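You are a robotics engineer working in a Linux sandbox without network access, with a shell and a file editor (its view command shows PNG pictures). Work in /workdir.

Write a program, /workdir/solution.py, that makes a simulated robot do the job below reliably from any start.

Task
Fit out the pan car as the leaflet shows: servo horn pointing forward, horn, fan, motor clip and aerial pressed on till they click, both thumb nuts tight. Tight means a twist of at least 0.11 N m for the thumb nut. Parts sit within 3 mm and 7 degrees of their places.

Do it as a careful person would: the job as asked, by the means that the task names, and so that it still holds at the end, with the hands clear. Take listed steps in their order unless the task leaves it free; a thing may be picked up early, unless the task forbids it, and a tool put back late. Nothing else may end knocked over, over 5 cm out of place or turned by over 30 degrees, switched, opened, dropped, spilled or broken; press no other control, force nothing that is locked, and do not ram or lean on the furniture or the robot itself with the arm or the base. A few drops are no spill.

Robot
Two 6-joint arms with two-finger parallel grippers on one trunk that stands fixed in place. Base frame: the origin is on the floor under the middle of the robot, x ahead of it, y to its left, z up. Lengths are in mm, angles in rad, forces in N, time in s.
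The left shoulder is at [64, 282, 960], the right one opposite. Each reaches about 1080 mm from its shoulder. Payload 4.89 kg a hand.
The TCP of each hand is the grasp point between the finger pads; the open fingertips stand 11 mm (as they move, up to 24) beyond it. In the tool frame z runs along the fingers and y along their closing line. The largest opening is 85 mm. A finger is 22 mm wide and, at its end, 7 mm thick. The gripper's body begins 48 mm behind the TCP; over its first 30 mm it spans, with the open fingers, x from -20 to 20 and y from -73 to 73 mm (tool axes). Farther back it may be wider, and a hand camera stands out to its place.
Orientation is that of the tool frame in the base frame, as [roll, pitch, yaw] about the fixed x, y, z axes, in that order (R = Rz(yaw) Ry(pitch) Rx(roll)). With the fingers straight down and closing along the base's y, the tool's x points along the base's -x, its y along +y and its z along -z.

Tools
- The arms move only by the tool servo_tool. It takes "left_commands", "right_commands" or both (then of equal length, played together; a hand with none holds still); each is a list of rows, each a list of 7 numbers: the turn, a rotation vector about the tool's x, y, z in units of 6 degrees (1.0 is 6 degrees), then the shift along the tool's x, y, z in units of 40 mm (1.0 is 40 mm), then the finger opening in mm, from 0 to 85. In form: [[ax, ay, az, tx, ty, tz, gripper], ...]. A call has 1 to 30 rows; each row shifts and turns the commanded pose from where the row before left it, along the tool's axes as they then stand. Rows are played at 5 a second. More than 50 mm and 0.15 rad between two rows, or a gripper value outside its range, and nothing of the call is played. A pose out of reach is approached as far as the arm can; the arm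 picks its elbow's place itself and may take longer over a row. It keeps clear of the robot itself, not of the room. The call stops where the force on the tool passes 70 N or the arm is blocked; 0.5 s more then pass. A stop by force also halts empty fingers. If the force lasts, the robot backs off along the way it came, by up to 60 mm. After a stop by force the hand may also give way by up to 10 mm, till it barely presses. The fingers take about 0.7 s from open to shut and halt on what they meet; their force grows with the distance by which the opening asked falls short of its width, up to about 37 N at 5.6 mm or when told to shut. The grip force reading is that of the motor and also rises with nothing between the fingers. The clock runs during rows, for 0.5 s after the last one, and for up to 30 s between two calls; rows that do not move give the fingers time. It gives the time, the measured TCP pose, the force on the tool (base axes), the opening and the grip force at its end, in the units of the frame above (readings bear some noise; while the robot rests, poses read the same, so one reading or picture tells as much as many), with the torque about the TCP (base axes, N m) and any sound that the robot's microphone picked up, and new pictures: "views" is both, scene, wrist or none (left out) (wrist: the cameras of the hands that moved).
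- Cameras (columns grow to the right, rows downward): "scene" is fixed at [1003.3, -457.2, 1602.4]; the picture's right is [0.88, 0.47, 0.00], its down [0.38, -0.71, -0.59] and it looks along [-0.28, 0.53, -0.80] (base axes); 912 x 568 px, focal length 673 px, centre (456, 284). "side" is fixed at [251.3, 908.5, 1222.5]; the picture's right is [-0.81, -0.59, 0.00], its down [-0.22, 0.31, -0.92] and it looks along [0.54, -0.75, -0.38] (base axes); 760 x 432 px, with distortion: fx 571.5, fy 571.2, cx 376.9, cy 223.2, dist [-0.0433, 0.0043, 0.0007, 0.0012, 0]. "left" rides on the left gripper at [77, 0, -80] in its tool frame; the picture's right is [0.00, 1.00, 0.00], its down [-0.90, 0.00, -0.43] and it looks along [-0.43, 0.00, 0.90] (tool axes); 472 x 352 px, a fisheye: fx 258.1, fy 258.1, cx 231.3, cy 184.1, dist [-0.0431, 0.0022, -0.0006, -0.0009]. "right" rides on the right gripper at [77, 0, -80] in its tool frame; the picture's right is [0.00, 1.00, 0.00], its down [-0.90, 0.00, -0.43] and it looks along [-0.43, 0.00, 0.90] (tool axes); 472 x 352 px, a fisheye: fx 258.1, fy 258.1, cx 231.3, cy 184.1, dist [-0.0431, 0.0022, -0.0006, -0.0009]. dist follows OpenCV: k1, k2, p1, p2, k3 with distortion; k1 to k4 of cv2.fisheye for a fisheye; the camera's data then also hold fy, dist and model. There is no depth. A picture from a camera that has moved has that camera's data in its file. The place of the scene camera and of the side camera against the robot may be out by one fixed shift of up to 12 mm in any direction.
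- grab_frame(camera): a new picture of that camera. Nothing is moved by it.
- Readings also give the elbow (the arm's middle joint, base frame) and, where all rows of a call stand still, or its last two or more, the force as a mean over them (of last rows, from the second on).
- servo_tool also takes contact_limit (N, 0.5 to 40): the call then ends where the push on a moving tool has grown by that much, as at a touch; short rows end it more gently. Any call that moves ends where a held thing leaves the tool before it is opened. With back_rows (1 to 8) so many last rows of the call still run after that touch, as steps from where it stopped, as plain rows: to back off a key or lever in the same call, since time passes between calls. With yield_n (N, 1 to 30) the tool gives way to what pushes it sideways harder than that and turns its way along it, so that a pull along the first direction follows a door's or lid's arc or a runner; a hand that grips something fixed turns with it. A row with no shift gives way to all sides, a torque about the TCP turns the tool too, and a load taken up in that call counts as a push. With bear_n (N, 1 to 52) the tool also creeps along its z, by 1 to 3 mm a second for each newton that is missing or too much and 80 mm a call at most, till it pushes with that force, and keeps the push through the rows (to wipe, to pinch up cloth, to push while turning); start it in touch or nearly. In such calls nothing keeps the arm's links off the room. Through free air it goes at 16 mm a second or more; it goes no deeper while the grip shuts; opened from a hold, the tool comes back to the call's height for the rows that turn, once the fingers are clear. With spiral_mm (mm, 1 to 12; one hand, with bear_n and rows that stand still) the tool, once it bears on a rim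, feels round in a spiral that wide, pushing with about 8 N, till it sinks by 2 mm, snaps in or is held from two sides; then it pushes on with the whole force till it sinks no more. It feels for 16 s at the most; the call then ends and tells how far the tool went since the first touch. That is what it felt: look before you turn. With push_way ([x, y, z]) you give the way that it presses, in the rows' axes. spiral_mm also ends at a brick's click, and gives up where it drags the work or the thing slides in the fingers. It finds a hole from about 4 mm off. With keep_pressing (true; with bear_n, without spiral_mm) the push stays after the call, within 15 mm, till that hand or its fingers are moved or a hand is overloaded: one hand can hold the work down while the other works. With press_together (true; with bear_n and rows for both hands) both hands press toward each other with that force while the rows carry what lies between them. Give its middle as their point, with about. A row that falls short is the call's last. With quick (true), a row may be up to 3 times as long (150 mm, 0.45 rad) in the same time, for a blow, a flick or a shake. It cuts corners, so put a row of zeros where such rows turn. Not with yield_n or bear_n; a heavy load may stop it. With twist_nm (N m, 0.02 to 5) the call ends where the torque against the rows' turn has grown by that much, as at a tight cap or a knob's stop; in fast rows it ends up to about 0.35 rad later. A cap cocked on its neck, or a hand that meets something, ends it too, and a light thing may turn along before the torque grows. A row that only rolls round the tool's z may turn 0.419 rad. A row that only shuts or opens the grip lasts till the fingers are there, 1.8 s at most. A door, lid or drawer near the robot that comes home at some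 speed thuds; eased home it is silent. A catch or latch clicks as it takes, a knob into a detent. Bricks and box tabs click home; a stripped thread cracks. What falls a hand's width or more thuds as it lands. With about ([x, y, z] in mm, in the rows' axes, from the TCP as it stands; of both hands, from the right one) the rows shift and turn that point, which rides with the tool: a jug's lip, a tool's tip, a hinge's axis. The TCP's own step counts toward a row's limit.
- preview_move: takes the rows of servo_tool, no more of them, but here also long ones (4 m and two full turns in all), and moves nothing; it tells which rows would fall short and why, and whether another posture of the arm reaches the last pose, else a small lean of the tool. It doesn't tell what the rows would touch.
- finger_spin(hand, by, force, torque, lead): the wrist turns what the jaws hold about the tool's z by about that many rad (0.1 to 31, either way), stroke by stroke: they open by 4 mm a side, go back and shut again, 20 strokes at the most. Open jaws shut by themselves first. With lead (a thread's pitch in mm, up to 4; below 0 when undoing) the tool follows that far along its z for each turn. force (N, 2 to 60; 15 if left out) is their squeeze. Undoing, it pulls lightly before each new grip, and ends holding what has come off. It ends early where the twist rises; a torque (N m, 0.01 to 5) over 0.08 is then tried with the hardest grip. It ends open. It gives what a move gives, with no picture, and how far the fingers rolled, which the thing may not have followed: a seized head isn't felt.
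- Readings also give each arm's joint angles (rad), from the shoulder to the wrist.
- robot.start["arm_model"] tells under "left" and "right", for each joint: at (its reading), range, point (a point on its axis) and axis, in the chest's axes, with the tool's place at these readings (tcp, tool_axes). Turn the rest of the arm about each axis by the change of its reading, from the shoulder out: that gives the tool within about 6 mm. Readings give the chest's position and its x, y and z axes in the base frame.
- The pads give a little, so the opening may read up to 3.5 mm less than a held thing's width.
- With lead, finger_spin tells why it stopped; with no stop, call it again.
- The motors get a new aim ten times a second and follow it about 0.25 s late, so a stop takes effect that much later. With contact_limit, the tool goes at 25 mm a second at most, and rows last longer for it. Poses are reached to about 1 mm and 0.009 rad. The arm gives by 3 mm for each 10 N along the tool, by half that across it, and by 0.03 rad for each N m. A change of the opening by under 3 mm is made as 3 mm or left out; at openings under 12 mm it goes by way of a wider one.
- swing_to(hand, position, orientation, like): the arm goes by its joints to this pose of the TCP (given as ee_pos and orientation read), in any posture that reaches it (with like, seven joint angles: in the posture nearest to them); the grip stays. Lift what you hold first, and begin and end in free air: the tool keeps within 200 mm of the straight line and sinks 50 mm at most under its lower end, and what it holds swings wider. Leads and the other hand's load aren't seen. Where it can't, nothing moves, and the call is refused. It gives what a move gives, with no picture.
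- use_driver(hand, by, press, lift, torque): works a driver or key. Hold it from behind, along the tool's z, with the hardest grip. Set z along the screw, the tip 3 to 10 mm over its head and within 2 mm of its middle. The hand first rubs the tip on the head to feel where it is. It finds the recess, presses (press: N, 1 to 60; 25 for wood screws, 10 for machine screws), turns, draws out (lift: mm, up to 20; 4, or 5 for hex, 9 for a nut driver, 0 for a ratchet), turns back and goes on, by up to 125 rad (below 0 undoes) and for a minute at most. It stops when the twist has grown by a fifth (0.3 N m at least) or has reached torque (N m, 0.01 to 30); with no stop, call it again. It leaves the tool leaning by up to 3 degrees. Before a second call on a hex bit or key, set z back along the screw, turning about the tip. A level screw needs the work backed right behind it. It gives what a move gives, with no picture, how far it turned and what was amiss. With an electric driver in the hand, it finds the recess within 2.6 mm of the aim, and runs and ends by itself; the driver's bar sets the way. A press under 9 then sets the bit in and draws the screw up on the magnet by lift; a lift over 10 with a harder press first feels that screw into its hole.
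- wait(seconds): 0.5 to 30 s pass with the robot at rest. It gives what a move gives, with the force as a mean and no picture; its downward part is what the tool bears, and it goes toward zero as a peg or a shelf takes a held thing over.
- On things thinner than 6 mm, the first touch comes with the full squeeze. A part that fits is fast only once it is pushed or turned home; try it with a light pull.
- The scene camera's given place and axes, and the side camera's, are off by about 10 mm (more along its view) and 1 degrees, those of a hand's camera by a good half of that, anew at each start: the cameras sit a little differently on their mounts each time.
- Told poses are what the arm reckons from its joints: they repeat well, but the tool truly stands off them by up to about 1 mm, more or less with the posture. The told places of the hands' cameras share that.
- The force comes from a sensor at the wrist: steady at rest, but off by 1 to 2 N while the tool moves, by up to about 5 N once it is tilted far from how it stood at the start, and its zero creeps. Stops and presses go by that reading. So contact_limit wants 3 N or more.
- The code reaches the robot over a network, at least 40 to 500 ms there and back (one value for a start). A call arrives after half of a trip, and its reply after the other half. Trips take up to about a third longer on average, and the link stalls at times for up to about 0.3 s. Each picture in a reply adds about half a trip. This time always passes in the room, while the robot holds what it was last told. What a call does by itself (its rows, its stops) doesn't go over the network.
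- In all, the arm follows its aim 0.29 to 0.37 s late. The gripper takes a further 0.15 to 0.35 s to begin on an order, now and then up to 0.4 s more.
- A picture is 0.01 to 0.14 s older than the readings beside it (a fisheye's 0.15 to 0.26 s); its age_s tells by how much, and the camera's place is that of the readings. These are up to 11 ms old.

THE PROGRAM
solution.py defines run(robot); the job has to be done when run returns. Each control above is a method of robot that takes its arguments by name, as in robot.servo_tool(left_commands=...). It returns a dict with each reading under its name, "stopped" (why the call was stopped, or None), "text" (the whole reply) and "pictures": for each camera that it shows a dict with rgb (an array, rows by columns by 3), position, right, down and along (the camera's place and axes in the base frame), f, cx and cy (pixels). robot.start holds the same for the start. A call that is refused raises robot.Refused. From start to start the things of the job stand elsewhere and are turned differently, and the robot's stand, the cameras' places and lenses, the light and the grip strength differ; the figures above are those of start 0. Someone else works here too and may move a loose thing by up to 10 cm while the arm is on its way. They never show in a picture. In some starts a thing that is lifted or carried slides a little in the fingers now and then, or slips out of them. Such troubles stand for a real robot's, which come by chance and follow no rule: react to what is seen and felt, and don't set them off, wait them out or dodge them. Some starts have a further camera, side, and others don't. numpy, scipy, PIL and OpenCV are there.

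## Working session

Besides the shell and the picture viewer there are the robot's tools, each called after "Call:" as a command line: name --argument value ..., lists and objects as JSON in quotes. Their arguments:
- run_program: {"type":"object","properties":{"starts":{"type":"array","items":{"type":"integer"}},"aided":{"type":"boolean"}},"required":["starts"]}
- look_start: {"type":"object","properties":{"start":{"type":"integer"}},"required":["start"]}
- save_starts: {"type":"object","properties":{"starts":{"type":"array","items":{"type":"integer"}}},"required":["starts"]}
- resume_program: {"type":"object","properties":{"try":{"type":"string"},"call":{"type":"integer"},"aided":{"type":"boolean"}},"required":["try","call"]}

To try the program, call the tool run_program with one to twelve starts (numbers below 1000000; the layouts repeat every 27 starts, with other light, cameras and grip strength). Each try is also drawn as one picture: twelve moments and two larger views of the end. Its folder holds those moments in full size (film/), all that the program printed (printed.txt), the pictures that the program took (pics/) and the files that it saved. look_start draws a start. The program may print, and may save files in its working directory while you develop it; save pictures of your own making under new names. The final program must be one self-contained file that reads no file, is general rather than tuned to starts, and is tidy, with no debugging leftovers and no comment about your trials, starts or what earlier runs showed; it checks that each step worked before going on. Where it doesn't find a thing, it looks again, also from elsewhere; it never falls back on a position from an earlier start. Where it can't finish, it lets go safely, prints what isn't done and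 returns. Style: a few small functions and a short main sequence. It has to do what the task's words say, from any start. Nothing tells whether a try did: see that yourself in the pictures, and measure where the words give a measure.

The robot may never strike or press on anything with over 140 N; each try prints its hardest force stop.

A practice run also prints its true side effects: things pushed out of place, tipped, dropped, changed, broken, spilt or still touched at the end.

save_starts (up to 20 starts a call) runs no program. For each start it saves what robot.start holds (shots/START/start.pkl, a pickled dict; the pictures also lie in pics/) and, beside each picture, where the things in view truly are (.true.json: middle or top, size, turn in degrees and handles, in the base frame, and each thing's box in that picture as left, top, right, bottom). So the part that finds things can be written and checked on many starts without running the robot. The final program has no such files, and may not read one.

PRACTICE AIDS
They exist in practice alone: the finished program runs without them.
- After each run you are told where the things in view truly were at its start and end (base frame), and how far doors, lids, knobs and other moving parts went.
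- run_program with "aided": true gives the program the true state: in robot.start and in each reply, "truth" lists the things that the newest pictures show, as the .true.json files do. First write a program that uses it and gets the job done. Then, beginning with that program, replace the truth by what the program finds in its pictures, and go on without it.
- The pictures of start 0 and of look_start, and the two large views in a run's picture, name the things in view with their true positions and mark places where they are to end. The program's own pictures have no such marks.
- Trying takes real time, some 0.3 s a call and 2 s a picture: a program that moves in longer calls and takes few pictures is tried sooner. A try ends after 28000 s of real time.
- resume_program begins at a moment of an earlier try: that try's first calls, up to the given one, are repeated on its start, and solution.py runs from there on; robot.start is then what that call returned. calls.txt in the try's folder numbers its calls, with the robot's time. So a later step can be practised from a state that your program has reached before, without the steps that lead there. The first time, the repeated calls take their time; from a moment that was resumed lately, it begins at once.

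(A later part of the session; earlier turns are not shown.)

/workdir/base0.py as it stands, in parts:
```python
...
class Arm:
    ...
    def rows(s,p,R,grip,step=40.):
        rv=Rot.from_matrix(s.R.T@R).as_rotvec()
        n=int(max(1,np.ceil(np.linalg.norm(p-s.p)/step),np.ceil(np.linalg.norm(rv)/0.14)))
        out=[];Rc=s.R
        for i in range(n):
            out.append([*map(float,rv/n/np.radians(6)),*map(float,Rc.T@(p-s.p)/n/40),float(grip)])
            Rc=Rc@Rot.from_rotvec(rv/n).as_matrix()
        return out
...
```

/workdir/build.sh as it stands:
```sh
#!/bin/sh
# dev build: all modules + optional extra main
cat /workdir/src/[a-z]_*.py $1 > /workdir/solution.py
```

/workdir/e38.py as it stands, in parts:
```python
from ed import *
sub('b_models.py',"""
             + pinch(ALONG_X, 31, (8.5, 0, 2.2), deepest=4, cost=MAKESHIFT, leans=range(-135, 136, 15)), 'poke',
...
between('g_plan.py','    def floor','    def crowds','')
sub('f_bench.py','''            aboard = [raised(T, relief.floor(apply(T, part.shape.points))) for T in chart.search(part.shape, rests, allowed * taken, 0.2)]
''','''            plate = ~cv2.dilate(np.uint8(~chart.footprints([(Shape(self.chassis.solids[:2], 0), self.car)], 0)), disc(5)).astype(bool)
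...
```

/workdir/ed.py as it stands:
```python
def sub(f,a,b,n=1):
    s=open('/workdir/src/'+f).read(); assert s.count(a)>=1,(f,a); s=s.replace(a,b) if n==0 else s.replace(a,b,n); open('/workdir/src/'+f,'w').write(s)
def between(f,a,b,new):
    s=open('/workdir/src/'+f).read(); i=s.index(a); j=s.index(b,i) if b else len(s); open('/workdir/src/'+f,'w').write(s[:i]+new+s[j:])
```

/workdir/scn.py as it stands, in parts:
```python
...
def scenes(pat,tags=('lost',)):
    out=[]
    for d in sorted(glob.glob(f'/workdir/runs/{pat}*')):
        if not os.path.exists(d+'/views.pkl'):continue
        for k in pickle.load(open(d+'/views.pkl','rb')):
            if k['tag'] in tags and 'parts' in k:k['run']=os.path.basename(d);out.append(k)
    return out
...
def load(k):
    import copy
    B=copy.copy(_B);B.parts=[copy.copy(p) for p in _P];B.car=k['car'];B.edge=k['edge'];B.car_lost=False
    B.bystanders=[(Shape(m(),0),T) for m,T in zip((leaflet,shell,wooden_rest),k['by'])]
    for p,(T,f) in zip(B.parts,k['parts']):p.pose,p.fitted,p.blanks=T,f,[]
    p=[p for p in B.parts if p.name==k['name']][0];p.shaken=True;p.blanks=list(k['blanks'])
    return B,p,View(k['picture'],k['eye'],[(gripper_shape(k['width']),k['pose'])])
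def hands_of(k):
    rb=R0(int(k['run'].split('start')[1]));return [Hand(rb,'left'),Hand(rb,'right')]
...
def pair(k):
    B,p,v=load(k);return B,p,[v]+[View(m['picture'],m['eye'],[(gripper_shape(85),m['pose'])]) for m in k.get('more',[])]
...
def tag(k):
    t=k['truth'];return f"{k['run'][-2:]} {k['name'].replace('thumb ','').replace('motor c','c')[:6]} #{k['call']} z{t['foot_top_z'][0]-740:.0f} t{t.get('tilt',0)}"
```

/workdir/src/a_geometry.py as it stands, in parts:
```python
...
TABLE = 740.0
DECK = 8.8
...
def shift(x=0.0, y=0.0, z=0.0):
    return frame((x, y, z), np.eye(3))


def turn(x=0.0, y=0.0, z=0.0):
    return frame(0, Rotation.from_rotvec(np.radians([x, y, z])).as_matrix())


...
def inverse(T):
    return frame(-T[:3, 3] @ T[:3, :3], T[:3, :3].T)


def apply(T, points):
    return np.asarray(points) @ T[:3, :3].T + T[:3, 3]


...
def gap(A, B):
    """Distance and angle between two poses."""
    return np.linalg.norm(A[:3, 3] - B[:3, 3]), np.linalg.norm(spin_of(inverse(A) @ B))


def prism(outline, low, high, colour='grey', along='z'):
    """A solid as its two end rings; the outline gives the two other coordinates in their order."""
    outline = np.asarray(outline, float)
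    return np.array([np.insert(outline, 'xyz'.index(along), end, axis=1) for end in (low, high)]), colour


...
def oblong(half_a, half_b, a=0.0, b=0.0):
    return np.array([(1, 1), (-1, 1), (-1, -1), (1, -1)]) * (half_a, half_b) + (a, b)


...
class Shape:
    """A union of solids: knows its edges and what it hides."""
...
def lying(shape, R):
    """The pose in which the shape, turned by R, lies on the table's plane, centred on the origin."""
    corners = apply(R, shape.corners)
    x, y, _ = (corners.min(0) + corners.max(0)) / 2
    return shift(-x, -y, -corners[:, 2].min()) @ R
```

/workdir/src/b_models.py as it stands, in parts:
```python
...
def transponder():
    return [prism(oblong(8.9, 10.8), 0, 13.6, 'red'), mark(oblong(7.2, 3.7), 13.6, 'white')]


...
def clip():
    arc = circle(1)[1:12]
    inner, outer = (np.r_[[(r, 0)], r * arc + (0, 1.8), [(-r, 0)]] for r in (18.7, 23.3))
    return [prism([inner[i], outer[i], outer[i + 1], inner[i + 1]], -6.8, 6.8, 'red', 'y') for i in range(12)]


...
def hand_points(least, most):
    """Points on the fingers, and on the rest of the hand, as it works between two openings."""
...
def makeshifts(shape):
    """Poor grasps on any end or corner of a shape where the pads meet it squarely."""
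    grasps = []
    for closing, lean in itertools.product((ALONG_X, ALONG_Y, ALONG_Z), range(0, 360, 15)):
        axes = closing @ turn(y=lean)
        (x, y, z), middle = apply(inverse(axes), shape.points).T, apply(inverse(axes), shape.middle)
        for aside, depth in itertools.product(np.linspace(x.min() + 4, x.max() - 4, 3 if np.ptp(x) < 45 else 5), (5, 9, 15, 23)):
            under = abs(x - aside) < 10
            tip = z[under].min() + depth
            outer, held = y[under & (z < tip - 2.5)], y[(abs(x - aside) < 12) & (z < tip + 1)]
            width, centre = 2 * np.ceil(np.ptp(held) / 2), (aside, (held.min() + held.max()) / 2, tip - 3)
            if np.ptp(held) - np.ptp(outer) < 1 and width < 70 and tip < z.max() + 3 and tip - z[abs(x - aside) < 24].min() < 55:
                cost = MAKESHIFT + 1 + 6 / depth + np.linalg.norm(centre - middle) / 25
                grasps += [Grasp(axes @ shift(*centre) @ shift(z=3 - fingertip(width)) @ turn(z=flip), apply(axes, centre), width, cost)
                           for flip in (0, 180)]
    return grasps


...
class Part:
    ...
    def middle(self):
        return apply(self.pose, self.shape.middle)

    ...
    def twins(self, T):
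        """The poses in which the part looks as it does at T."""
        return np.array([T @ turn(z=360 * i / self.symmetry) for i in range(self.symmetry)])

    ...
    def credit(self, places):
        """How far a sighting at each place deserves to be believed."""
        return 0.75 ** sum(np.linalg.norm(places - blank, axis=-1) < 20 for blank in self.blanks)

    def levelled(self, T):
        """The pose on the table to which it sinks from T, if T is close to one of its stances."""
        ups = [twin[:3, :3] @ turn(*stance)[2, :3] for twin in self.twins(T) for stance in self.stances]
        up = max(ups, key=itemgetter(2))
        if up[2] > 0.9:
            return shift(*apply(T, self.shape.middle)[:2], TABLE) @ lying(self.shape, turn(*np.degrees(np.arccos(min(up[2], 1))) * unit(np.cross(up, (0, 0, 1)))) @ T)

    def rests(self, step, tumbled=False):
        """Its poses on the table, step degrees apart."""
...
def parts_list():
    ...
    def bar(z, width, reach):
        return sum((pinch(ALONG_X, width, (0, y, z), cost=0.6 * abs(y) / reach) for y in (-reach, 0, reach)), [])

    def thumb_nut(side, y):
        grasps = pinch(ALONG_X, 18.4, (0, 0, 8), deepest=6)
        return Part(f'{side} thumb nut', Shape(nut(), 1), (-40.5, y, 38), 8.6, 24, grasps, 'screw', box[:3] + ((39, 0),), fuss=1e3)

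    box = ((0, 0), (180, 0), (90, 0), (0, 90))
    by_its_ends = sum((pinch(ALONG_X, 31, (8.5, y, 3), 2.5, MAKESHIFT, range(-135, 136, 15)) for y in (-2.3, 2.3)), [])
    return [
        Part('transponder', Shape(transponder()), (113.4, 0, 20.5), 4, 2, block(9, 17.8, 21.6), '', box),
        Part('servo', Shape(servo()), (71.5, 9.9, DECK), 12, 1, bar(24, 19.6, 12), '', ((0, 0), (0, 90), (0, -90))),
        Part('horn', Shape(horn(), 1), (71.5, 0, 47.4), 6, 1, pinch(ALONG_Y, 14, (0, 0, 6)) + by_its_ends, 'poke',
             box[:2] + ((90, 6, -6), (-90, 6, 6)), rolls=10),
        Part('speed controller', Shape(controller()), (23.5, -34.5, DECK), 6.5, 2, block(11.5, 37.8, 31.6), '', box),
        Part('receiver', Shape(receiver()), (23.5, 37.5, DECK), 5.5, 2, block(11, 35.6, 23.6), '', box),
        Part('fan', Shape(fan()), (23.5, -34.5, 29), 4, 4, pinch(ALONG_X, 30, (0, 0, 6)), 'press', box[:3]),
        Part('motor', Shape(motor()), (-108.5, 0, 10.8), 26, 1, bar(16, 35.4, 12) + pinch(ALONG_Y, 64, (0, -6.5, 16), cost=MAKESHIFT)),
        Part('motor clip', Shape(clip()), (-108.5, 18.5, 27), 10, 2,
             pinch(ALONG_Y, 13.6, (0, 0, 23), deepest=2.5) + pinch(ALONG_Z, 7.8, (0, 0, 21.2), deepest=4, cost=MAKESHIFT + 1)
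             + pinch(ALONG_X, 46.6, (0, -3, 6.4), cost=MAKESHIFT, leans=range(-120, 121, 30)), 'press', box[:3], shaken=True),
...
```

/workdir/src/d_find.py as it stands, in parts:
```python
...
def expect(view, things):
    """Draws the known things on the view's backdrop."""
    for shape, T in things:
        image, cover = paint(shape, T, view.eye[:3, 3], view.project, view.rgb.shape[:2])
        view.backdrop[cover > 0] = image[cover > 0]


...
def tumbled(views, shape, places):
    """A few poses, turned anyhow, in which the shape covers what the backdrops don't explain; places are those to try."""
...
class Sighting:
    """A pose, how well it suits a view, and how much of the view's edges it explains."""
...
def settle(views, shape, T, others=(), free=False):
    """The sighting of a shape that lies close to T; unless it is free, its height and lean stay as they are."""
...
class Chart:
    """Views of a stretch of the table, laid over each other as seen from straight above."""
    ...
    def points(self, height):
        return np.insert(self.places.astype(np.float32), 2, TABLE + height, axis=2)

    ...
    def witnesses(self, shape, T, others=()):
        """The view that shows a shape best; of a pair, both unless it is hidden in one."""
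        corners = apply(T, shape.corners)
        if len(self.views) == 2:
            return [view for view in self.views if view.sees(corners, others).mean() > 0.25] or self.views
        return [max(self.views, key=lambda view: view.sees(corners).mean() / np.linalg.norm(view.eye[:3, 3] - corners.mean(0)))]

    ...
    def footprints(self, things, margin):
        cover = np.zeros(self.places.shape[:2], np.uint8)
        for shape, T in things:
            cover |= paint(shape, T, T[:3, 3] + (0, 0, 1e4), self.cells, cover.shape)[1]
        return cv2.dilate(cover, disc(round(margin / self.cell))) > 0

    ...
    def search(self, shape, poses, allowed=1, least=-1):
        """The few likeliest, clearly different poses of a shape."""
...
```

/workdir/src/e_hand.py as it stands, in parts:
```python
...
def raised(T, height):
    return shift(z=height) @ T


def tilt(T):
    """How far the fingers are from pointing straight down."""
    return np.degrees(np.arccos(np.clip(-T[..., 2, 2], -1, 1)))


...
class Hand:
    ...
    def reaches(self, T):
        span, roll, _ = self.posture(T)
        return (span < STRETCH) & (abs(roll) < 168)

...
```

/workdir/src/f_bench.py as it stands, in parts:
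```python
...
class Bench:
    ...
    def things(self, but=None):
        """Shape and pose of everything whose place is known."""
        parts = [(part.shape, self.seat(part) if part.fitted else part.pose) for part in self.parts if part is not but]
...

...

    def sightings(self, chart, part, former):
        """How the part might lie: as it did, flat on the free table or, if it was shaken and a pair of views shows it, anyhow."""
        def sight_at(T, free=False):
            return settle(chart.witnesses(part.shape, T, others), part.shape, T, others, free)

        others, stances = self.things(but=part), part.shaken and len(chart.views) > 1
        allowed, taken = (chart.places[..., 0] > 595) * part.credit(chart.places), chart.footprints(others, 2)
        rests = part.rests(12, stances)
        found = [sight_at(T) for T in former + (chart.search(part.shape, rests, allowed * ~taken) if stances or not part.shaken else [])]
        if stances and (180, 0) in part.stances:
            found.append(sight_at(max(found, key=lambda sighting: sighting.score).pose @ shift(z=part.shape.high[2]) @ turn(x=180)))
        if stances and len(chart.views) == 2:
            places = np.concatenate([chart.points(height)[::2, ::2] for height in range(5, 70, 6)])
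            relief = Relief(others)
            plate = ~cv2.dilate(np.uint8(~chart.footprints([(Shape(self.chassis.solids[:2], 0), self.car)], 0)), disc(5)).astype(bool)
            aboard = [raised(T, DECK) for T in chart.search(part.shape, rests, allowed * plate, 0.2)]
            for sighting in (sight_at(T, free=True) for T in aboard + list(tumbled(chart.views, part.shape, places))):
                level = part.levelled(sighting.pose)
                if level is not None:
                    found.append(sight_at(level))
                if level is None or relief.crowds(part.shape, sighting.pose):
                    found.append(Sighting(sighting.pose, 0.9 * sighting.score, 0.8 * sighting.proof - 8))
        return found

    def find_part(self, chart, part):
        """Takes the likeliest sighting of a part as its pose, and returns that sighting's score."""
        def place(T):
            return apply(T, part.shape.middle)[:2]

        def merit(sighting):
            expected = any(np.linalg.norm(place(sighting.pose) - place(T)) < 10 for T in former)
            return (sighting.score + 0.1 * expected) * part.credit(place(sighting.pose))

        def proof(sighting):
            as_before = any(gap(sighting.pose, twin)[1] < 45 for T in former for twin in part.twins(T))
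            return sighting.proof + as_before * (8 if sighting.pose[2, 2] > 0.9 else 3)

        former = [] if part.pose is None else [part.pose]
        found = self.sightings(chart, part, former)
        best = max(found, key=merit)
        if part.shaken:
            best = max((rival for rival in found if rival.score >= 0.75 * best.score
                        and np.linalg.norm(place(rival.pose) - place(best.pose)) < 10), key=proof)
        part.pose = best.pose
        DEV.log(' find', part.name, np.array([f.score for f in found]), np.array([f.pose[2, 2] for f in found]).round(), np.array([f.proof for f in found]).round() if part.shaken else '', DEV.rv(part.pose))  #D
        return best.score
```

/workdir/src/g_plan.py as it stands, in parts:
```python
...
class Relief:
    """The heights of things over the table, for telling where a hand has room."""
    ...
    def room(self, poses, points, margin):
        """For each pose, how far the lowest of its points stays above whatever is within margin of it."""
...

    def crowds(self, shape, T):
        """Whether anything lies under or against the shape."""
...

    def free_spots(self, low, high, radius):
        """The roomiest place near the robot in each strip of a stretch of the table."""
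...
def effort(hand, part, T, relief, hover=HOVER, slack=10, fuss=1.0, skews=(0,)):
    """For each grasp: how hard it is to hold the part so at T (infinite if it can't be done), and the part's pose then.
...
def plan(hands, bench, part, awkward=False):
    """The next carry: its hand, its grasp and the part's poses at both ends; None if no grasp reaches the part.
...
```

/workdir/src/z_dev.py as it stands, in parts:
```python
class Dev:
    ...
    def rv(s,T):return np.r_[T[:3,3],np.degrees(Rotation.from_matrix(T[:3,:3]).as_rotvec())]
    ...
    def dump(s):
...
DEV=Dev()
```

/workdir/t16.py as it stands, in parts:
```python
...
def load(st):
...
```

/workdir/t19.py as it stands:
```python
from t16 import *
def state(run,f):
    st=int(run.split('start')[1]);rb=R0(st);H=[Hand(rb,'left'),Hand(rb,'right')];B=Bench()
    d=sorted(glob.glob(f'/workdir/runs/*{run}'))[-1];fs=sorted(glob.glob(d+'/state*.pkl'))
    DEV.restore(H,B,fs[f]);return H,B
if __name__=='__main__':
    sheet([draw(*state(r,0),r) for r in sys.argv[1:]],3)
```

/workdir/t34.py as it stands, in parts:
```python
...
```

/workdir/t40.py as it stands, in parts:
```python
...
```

```bash
cd /workdir; export OMP_NUM_THREADS=1; cat > e39.py <<'EOF'
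from ed import *
sub('b_models.py',"range(-135, 136, 15))","(-145, -125, -55, 55, 125, 145))")
between('f_bench.py','    def sightings','    def find_part','''    def sightings(self, chart, part, former):
        """How the part might lie: as it did, flat on the free table or, if it was shaken and a pair of views shows it, anyhow."""
        def sight_at(T, free=False):
            return settle(chart.witnesses(part.shape, T, others), part.shape, T, others, free)

        def sight_loosely(T):
            sighting = sight_at(T, free=True)
            if (level := part.levelled(sighting.pose)) is not None:
                yield sight_at(level)
            if level is None or relief.crowds(part.shape, sighting.pose):
                yield Sighting(sighting.pose, 0.9 * sighting.score, 0.8 * sighting.proof - 8)

        others, poses = self.things(but=part), list(former)
        allowed, stances = (chart.places[..., 0] > 595) * part.credit(chart.places), part.shaken and len(chart.views) > 1
        if stances or not part.shaken:
            poses += chart.search(part.shape, part.rests(12, stances), allowed * ~chart.footprints(others, 2))
        found = [sight_at(T) for T in poses]
        if stances and len(chart.views) == 2:
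            relief, places = Relief(others), np.concatenate([chart.points(height)[::2, ::2] for height in range(5, 70, 6)])
            deck = chart.footprints([(Shape([prism(oblong(150, 40), 0, DECK)], 0), self.car)], 0)
            poses = [raised(T, DECK) for T in chart.search(part.shape, part.rests(12), allowed * deck, 0.2)]
            found += [sighting for T in poses + list(tumbled(chart.views, part.shape, places)) for sighting in sight_loosely(T)]
        if stances and (180, 0) in part.stances:
            best = max(found, key=lambda sighting: sighting.score)
            found.append(sight_at(best.pose @ shift(z=part.shape.high[2]) @ turn(x=180)))
        return found

''')
EOF
python3 e39.py; ./build.sh m1.py; python3 t40.py 034 49:fan:lost:0 48:fan:lost:0 49:fan:lost:3 48:fan:lost:3 | tr ';' '\n' | grep -E "fan|off +[0-9] |s 0.[3-9]";  python3 t34.py horn 
```

```text
49:fan:lost:0 23.0 180
   off   89 tilt  90 s 0.32 proof   25
   off  183 tilt  90 s 0.32 proof   -2
   off  191 tilt 180 s 0.35 proof    0
   off  183 tilt  90 s 0.32 proof   -2
   off    9 tilt   0 s 0.21 proof   -1
   off    1 tilt   2 s 0.29 proof   35
   off  197 tilt 123 s 0.33 proof    6
   off  197 tilt 123 s 0.33 proof    6
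   off   99 tilt  69 s 0.33 proof   34
48:fan:lost:0 -70.0 163
   off  127 tilt  90 s 0.31 proof   44
   off  127 tilt  90 s 0.31 proof   42
   off    6 tilt  13 s 0.20 proof   -5
   off  151 tilt  90 s 0.33 proof   -4
   off  154 tilt 114 s 0.34 proof   10
   off  154 tilt  66 s 0.36 proof   18
49:fan:lost:3 23.0 180
   off  194 tilt 135 s 0.35 proof   -5
   off  188 tilt  90 s 0.30 proof   -5
   off  292 tilt  90 s 0.31 proof    6
   off  292 tilt  90 s 0.32 proof    7
   off  288 tilt  71 s 0.30 proof   -8
   off  194 tilt  45 s 0.32 proof  -10
48:fan:lost:3 -70.0 163
   off  134 tilt 180 s 0.33 proof   -2
   off    5 tilt   4 s 0.18 proof  -13
   off    2 tilt   4 s 0.23 proof    5
   off  135 tilt   0 s 0.32 proof    4
(180, 0)
  plan horn  AWK 24.261581268317375 left tilts 35.00000000000004 35.00000000000004 w 31 c [8. 2. 3.] to [838. 540. 749.] 180
  plan horn  AWK 20.23021831226897 left tilts 59.999999999999986 55.000000000000014 w 10.0 c [20.  0. -3.] to [713. 250. 754.] 65
  plan horn   0.2917347031045973 left tilts 0.0 0.004470343322334854 w 14 c [0 0 6] to [852. 272. 787.] 0
(180, 0)
  plan horn  AWK 20.269171193767615 left tilts 59.999999999999986 55.000000000000014 w 10.0 c [20.  0. -3.] to [713. 250. 754.] 65
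  plan horn   0.2917347031045973 left tilts 0.0 0.004470343322334854 w 14 c [0 0 6] to [852. 272. 787.] 0
(90, 6, -6)
  plan horn  AWK 15.940158022225756 left tilts 35.86194896478855 9.99999999999994 w 31 c [8. 2. 3.] to [711. 242. 753.] 45
  plan horn   0.37471280326325007 left tilts 0.0 0.004470343322334854 w 14 c [0 0 6] to [852. 272. 787.] 0
(90, 6, -6)
  plan horn  AWK 17.43723687926822 left tilts 7.6391923984997065 45.00000000000001 w 10.0 c [8. 1. 5.] to [846. 546. 753.] 45
  plan horn   0.3073697565447703 left tilts 0.0 0.004470343322334854 w 14 c [0 0 6] to [852. 272. 787.] 0
```

```bash
cd /workdir; export OMP_NUM_THREADS=1; cat > t41.py <<'EOF'
from t19 import *
H,B=state('028_start32',0);p=B.parts[2];rel=Relief(B.things(but=p))
spot=max(rel.free_spots((680,-250),(860,560),60),key=lambda s:-abs(s[1]))
G=[i for i,g in enumerate(p.grasps) if g.width==31]
def best(R,z,**k):return np.min([effort(H[0],p,shift(*spot,TABLE+z)@turn(z=y)@lying(p.shape,R),rel,**k)[0] for y in range(0,360,45)],0)[G]
a=best(turn(90,6,-6),0);b=best(turn(),4,hover=60,slack=14)
for i,x,y in zip(G,a,b):
    g=p.grasps[i]
    if x<99 or y<99:print(g.centre,round(tilt(g.pose)),g.pose[:3,2].round(1),g.pose[:3,0].round(1),round(g.cost,2),round(x,1),round(y,1)) if x<99 or (y<99 and g.centre[1]>0 and g.pose[1,2]<0) else 0
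EOF
python3 t41.py
```

```text
(8.5, 2.3, 3) 55 [-0.  -0.8 -0.6] [-0.  -0.6  0.8] 2.15 0.5 inf
(8.5, 2.3, 3) 55 [-0.  -0.8 -0.6] [-0.  -0.6  0.8] 2.15 inf 1.3
(8.5, 2.3, 3) 55 [-0.  -0.8 -0.6] [-0.  -0.6  0.8] 1.94 0.5 inf
(8.5, 2.3, 3) 55 [-0.  -0.8 -0.6] [-0.  -0.6  0.8] 1.94 inf 1.3
(8.5, 2.3, 3) 125 [-0.  -0.8  0.6] [0.  0.6 0.8] 2.15 0.6 inf
(8.5, 2.3, 3) 125 [-0.  -0.8  0.6] [0.  0.6 0.8] 1.94 0.6 inf
(8.5, 2.3, 3) 145 [-0.  -0.6  0.8] [0.  0.8 0.6] 2.15 1.3 inf
(8.5, 2.3, 3) 125 [-0.  -0.8  0.6] [-0.  -0.6 -0.8] 2.15 0.5 inf
(8.5, 2.3, 3) 125 [-0.  -0.8  0.6] [-0.  -0.6 -0.8] 1.94 0.5 inf
(8.5, 2.3, 3) 55 [-0.  -0.8 -0.6] [ 0.   0.6 -0.8] 2.15 0.6 inf
(8.5, 2.3, 3) 55 [-0.  -0.8 -0.6] [ 0.   0.6 -0.8] 1.94 0.6 inf
```

```bash
cd /workdir; export OMP_NUM_THREADS=1; cat > e40.py <<'EOF'
from ed import *
sub('b_models.py',""" + by_its_ends, 'poke',""",""", 'poke',""")
between('b_models.py','    by_its_ends','    return [','')
between('f_bench.py','            deck = chart','        if stances and (180','''            found += [sighting for T in tumbled(chart.views, part.shape, places) for sighting in sight_loosely(T)]
''')
EOF
python3 e40.py; ./build.sh m1.py; cat > t42.py <<'EOF'
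from scn import *
DEV.log=lambda *a:print(*a) if 'plan' in a[0] or 'nudge' in a[0] else 0
S=scenes(sys.argv[1],('close',));ims=[]
for a in sys.argv[2:]:
    st,name,*i=a.split(':');k=[k for k in S if k['run'].endswith('start'+st) and name in k['name'] and k['truth']][int(i[0]) if i else 0]
    B,p,vs=pair(k);H=hands_of(k);p.blanks=[]
    for v in vs:expect(v,B.things(but=p))
    s=B.find_part(Chart(vs,k['place']-75,k['place']+75,1.2),p);print(a,round(s,2),DEV.rv(inverse(B.car)@p.pose).round(),k['truth']['centre'],p.middle().round())
    rel=Relief(B.things(but=p));q=replace(p,grasps=p.grasps+makeshifts(p.shape))
    for sl in (10,6,3):
        c=effort(H[0],q,p.pose,rel,slack=sl)[0];print('  slack',sl,(c<99).sum(),sorted({(q.grasps[i].width) for i in np.flatnonzero(c<99)}))
    print(plan(H,B,p,True) is not None)
EOF
python3 t42.py 034 52:horn 48:horn 48:clip:-1
```

```text
52:horn 0.48 [  75.   65.    7.   16.  126. -127.] [801.0, 274.0, 746.0] [800. 274. 746.]
  slack 10 0 []
  slack 6 0 []
  slack 3 0 []
False
48:horn 0.33 [ 139.   48.    7.   47. -103. -108.] [797.0, 248.0, 753.0] [799. 246. 746.]
  slack 10 0 []
  slack 6 0 []
  slack 3 0 []
False
48:clip:-1 0.58 [-120.   33.   16.  -21.  -58. -119.] [801.0, -4.0, 764.0] [802.  -5. 764.]
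  slack 10 0 []
  slack 6 0 []
  slack 3 0 []
False
```

```bash
cd /workdir; export OMP_NUM_THREADS=1; python3 - <<'EOF'
from ed import *
sub('b_models.py',"(5, 9, 15, 23)):","(4.5, 6.5, 9, 15, 23)):")
EOF
./build.sh m1.py; python3 t42.py 034 52:horn 48:horn; cat > t43.py <<'EOF'
from scn import *
from multiprocessing import Pool
DEV.log=lambda *a:None
def job(k):
    B,p,vs=pair(k);c=np.array(k['truth']['centre'],float);p.blanks=[];R=150 if k['tag']=='lost' else 75
    for v in vs:expect(v,B.things(but=p))
    F=B.sightings(Chart(vs,k['place']-R,k['place']+R,0.8+R/190),p,[p.pose]);out=[]
    for f in F:
        w=apply(f.pose,p.shape.corners);off=min(np.linalg.norm(apply(f.pose,p.shape.middle)-c),np.linalg.norm((w.min(0)+w.max(0))/2-c))
        out.append(dict(off=off,tilt=np.degrees(np.arccos(np.clip(f.pose[2,2],-1,1))),score=f.score,proof=f.proof,place=apply(f.pose,p.shape.middle)[:2],pose=f.pose,before=any(gap(f.pose,t)[1]<45 for t in p.twins(p.pose)),exp=np.linalg.norm(apply(f.pose,p.shape.middle)[:2]-p.middle()[:2])<10))
    return dict(tag=tag(k)+' '+k['tag'],name=k['name'],tilt=k['truth'].get('tilt',0),F=out,kind=k['tag'])
if __name__=='__main__':
    seen,S=set(),[]
    for k in scenes(sys.argv[1],('lost','close')):
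        t=k['truth']
        if not t:continue
        key=(k['run'],k['name'],k['tag'],tuple(np.round(np.array(t['centre'])/8)),round(t.get('tilt',0)/20))
        if key in seen or np.abs(np.array(t['centre'][:2])-k['place']).max()>(120 if k['tag']=='lost' else 50):continue
        seen.add(key);S.append(k)
    print(len(S))
    with Pool(2) as P:R=P.map(job,S,1)
    pickle.dump(R,open(f'cand{sys.argv[1]}.pkl','wb'))
EOF
time python3 t43.py 034
```

```text
52:horn 0.48 [  75.   65.    7.   16.  126. -127.] [801.0, 274.0, 746.0] [800. 274. 746.]
  slack 10 0 []
  slack 6 0 []
  slack 3 0 []
False
48:horn 0.33 [ 139.   48.    7.   47. -103. -108.] [797.0, 248.0, 753.0] [799. 246. 746.]
  slack 10 0 []
  slack 6 0 []
  slack 3 0 []
False
141
Still running in the background as job /tmp/bash_jobs.1000/a1dbd03082df (pid 12739).
```

```bash
cd /workdir; cat > t44.py <<'EOF'
import pickle,sys,numpy as np,itertools
R=sum((pickle.load(open(f'cand{a}.pkl','rb')) for a in sys.argv[1:]),[])
def good(r,f):return f['off']<4 and (abs(f['tilt']-r['tilt'])<20 or r['name'] in('motor','foam bumper','brace','motor clip') and (r['name']=='motor' or abs(180-f['tilt']-r['tilt'])<20 and r['name']!='motor clip'))
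def choose(r,share,b1,b2,lam,rel):
    best=max(r['F'],key=lambda f:f['score']+0.1*f['exp'])
    riv=[f for f in r['F'] if f['score']>=share*best['score'] and np.linalg.norm(f['place']-best['place'])<10]
    return max(riv,key=lambda f:f['proof']+lam*f['score']+f['before']*(b1 if f['tilt']<25 else b2))
print(len(R),'findable',sum(any(good(r,f) for f in r['F']) for r in R))
res=[]
for par in itertools.product((0.6,0.75,0.85),(0,4,8),(0,3,6),(0,50,100,200,400),(0,)):
    res.append((sum(good(r,choose(r,*par)) for r in R),par))
print(sorted(res,reverse=True)[:14],[x for x in res if x[1]==(0.75,8,3,0,0)])
par=(0.75,4,3,100,0)
for r in R:
    f=choose(r,*par)
    if not good(r,f) or f['score']<0.38:
        g=max([g for g in r['F'] if good(r,g)],key=lambda g:g['score'],default=None)
        print(r['tag'],'| off %.0f t%.0f s%.2f p%.0f'%(f['off'],f['tilt'],f['score'],f['proof']),'B'*f['before'],'| good: s%.2f p%.0f'%(g['score'],g['proof']) if g else '')
EOF
python3 t44.py 034
```

```text
141 findable 131
[(np.int64(127), (0.75, 4, 6, 100, 0)), (np.int64(127), (0.75, 4, 6, 50, 0)), (np.int64(127), (0.75, 4, 3, 100, 0)), (np.int64(127), (0.75, 4, 3, 50, 0)), (np.int64(127), (0.75, 4, 0, 100, 0)), (np.int64(127), (0.75, 4, 0, 50, 0)), (np.int64(127), (0.75, 0, 6, 50, 0)), (np.int64(127), (0.75, 0, 3, 50, 0)), (np.int64(127), (0.75, 0, 0, 50, 0)), (np.int64(127), (0.6, 4, 6, 100, 0)), (np.int64(127), (0.6, 4, 6, 50, 0)), (np.int64(127), (0.6, 4, 3, 100, 0)), (np.int64(127), (0.6, 4, 3, 50, 0)), (np.int64(127), (0.6, 4, 0, 100, 0))] [(np.int64(123), (0.75, 8, 3, 0, 0))]
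48 horn #107 z-3 t90 lost | off 6 t90 s0.40 p37  | good: s0.33 p15
48 horn #109 z-3 t90 close | off 7 t90 s0.44 p23  
48 speed  #149 z15 t0 close | off 10 t176 s0.49 p25  | good: s0.39 p8
48 fan #261 z9 t163 lost | off 154 t66 s0.36 p18  
48 aerial #750 z-2 t45 lost | off 65 t27 s0.27 p-4 B 
49 fan #542 z9 t180 lost | off 197 t123 s0.33 p6  
49 batter #629 z18 t1 lost | off 1 t1 s0.38 p92 B | good: s0.38 p92
49 batter #631 z18 t1 close | off 1 t1 s0.32 p71 B | good: s0.32 p71
49 aerial #830 z13 t0 lost | off 13 t0 s0.50 p36 B 
52 motor #356 z10 t4 lost | off 11 t139 s0.41 p40  
52 batter #442 z9 t1 lost | off 1 t2 s0.35 p72 B | good: s0.35 p72
52 brace #709 z27 t90 lost | off 10 t159 s0.40 p14  
52 brace #711 z27 t90 close | off 1 t141 s0.42 p22  
53 servo #85 z7 t94 lost | off 3 t93 s0.31 p29  | good: s0.31 p29
53 fan #588 z0 t163 lost | off 2 t19 s0.51 p38 B | good: s0.47 p26
53 clip #766 z9 t0 close | off 3 t22 s0.57 p29 B | good: s0.51 p20
53 left n #987 z0 t0 lost | off 4 t39 s0.36 p9 B 
53 foam b #1178 z-13 t90 lost | off 220 t42 s0.43 p24  
```

```bash
cd /workdir; export OMP_NUM_THREADS=1; python3 - <<'EOF'
from ed import *
sub('f_bench.py',"return sighting.proof + as_before * (8 if sighting.pose[2, 2] > 0.9 else 3)","return sighting.proof + 100 * sighting.score + 4 * as_before")
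EOF
./build.sh m1.py; cat >> t42.py <<'EOF'
    P=p.pose@np.array([g.pose for g in q.grasps]);rows=[]
    for g,T in zip(q.grasps,P):
        if tilt(T)<62 and H[0].reaches(T):
            f,b=hand_points(g.width,g.width+10);rows.append((min(rel.room(T[None],f,1)[0]-1.2,rel.room(T[None],b,3)[0]-3),rel.room(T[None],f,1)[0],rel.room(T[None],b,3)[0],tilt(T),g.width,np.round(g.centre)))
    for r in sorted(rows,key=lambda r:-r[0])[:6]:print(np.round(r[:5],1),r[5])
EOF
python3 t42.py 034 52:horn
```

```text
52:horn 0.48 [  75.   65.    7.   16.  126. -127.] [801.0, 274.0, 746.0] [800. 274. 746.]
  slack 10 0 []
  slack 6 0 []
  slack 3 0 []
False
[-2.6 -1.4  8.7 52.6  6. ] [  6. -10.   2.]
[-3.  -1.8  9.7  7.6 10. ] [ 8. -6.  5.]
[-3.  -1.8  9.7  7.6 10. ] [ 8. -6.  5.]
[-5.  -3.8  7.7  7.6 10. ] [ 8. -4.  5.]
[-5.  -3.8  7.7  7.6 10. ] [ 8. -4.  5.]
[-5.3 -4.1  6.  52.6 10. ] [ 3. -7.  5.]
```

```bash
cd /workdir && ls && wc -l src/*.py && cat build.sh final.sh
```

```text
ba.py
bak
base0.py
build.sh
cand034.pkl
car0.pkl
crop.py
dimfit.py
drops.py
e27.py
e28.py
e29.py
e30.py
e31.py
e32.py
e33.py
e34.py
e35.py
e36.py
e37.py
e38.py
e39.py
e40.py
ed.py
final.sh
fing.pkl
geo.py
lg.sh
lib.py
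m1.py
m2.py
m3.py
m4.py
m_survey.py
models_fit.py
models_q.py
ortho.py
osheet.py
parts0_left.pkl
parts0_right.pkl
parts22.pkl
pics
resume.txt
rl.sh
runs
scn.py
seated.py
shots
slips.py
sm.sh
solution.py
src
start0
stats.py
surv.py
t1.py
t10.py
t11.py
t12.py
t13.py
t14.py
t15.py
t16.py
t17.py
t18.py
t19.py
t2.py
t20.py
t21.py
t22.py
t23.py
t24.py
t25.py
t26.py
t27.py
t28.py
t29.py
t3.py
t30.py
t31.py
t32.py
t33.py
t34.py
t35.py
t36.py
t37.py
t38.py
t39.py
t4.py
t40.py
t41.py
t42.py
t43.py
t44.py
t5.py
t6.py
t7.py
t8.py
t9.py
tab.py
tools_view.py
v
  161 src/a_geometry.py
  318 src/b_models.py
  107 src/c_view.py
  228 src/d_find.py
  168 src/e_hand.py
   89 src/f_bench.py
  177 src/g_plan.py
  426 src/h_work.py
   19 src/i_main.py
   66 src/z_dev.py
 1759 total
#!/bin/sh
# dev build: all modules + optional extra main
cat /workdir/src/[a-z]_*.py $1 > /workdir/solution.py
#!/bin/sh
# clean build: no dev logger
cat /workdir/src/[a-i]_*.py | grep -v '#D$' > /workdir/solution.py
grep -c DEV /workdir/solution.py; python3 -m pyflakes /workdir/solution.py 2>/dev/null; wc -l /workdir/solution.py
```

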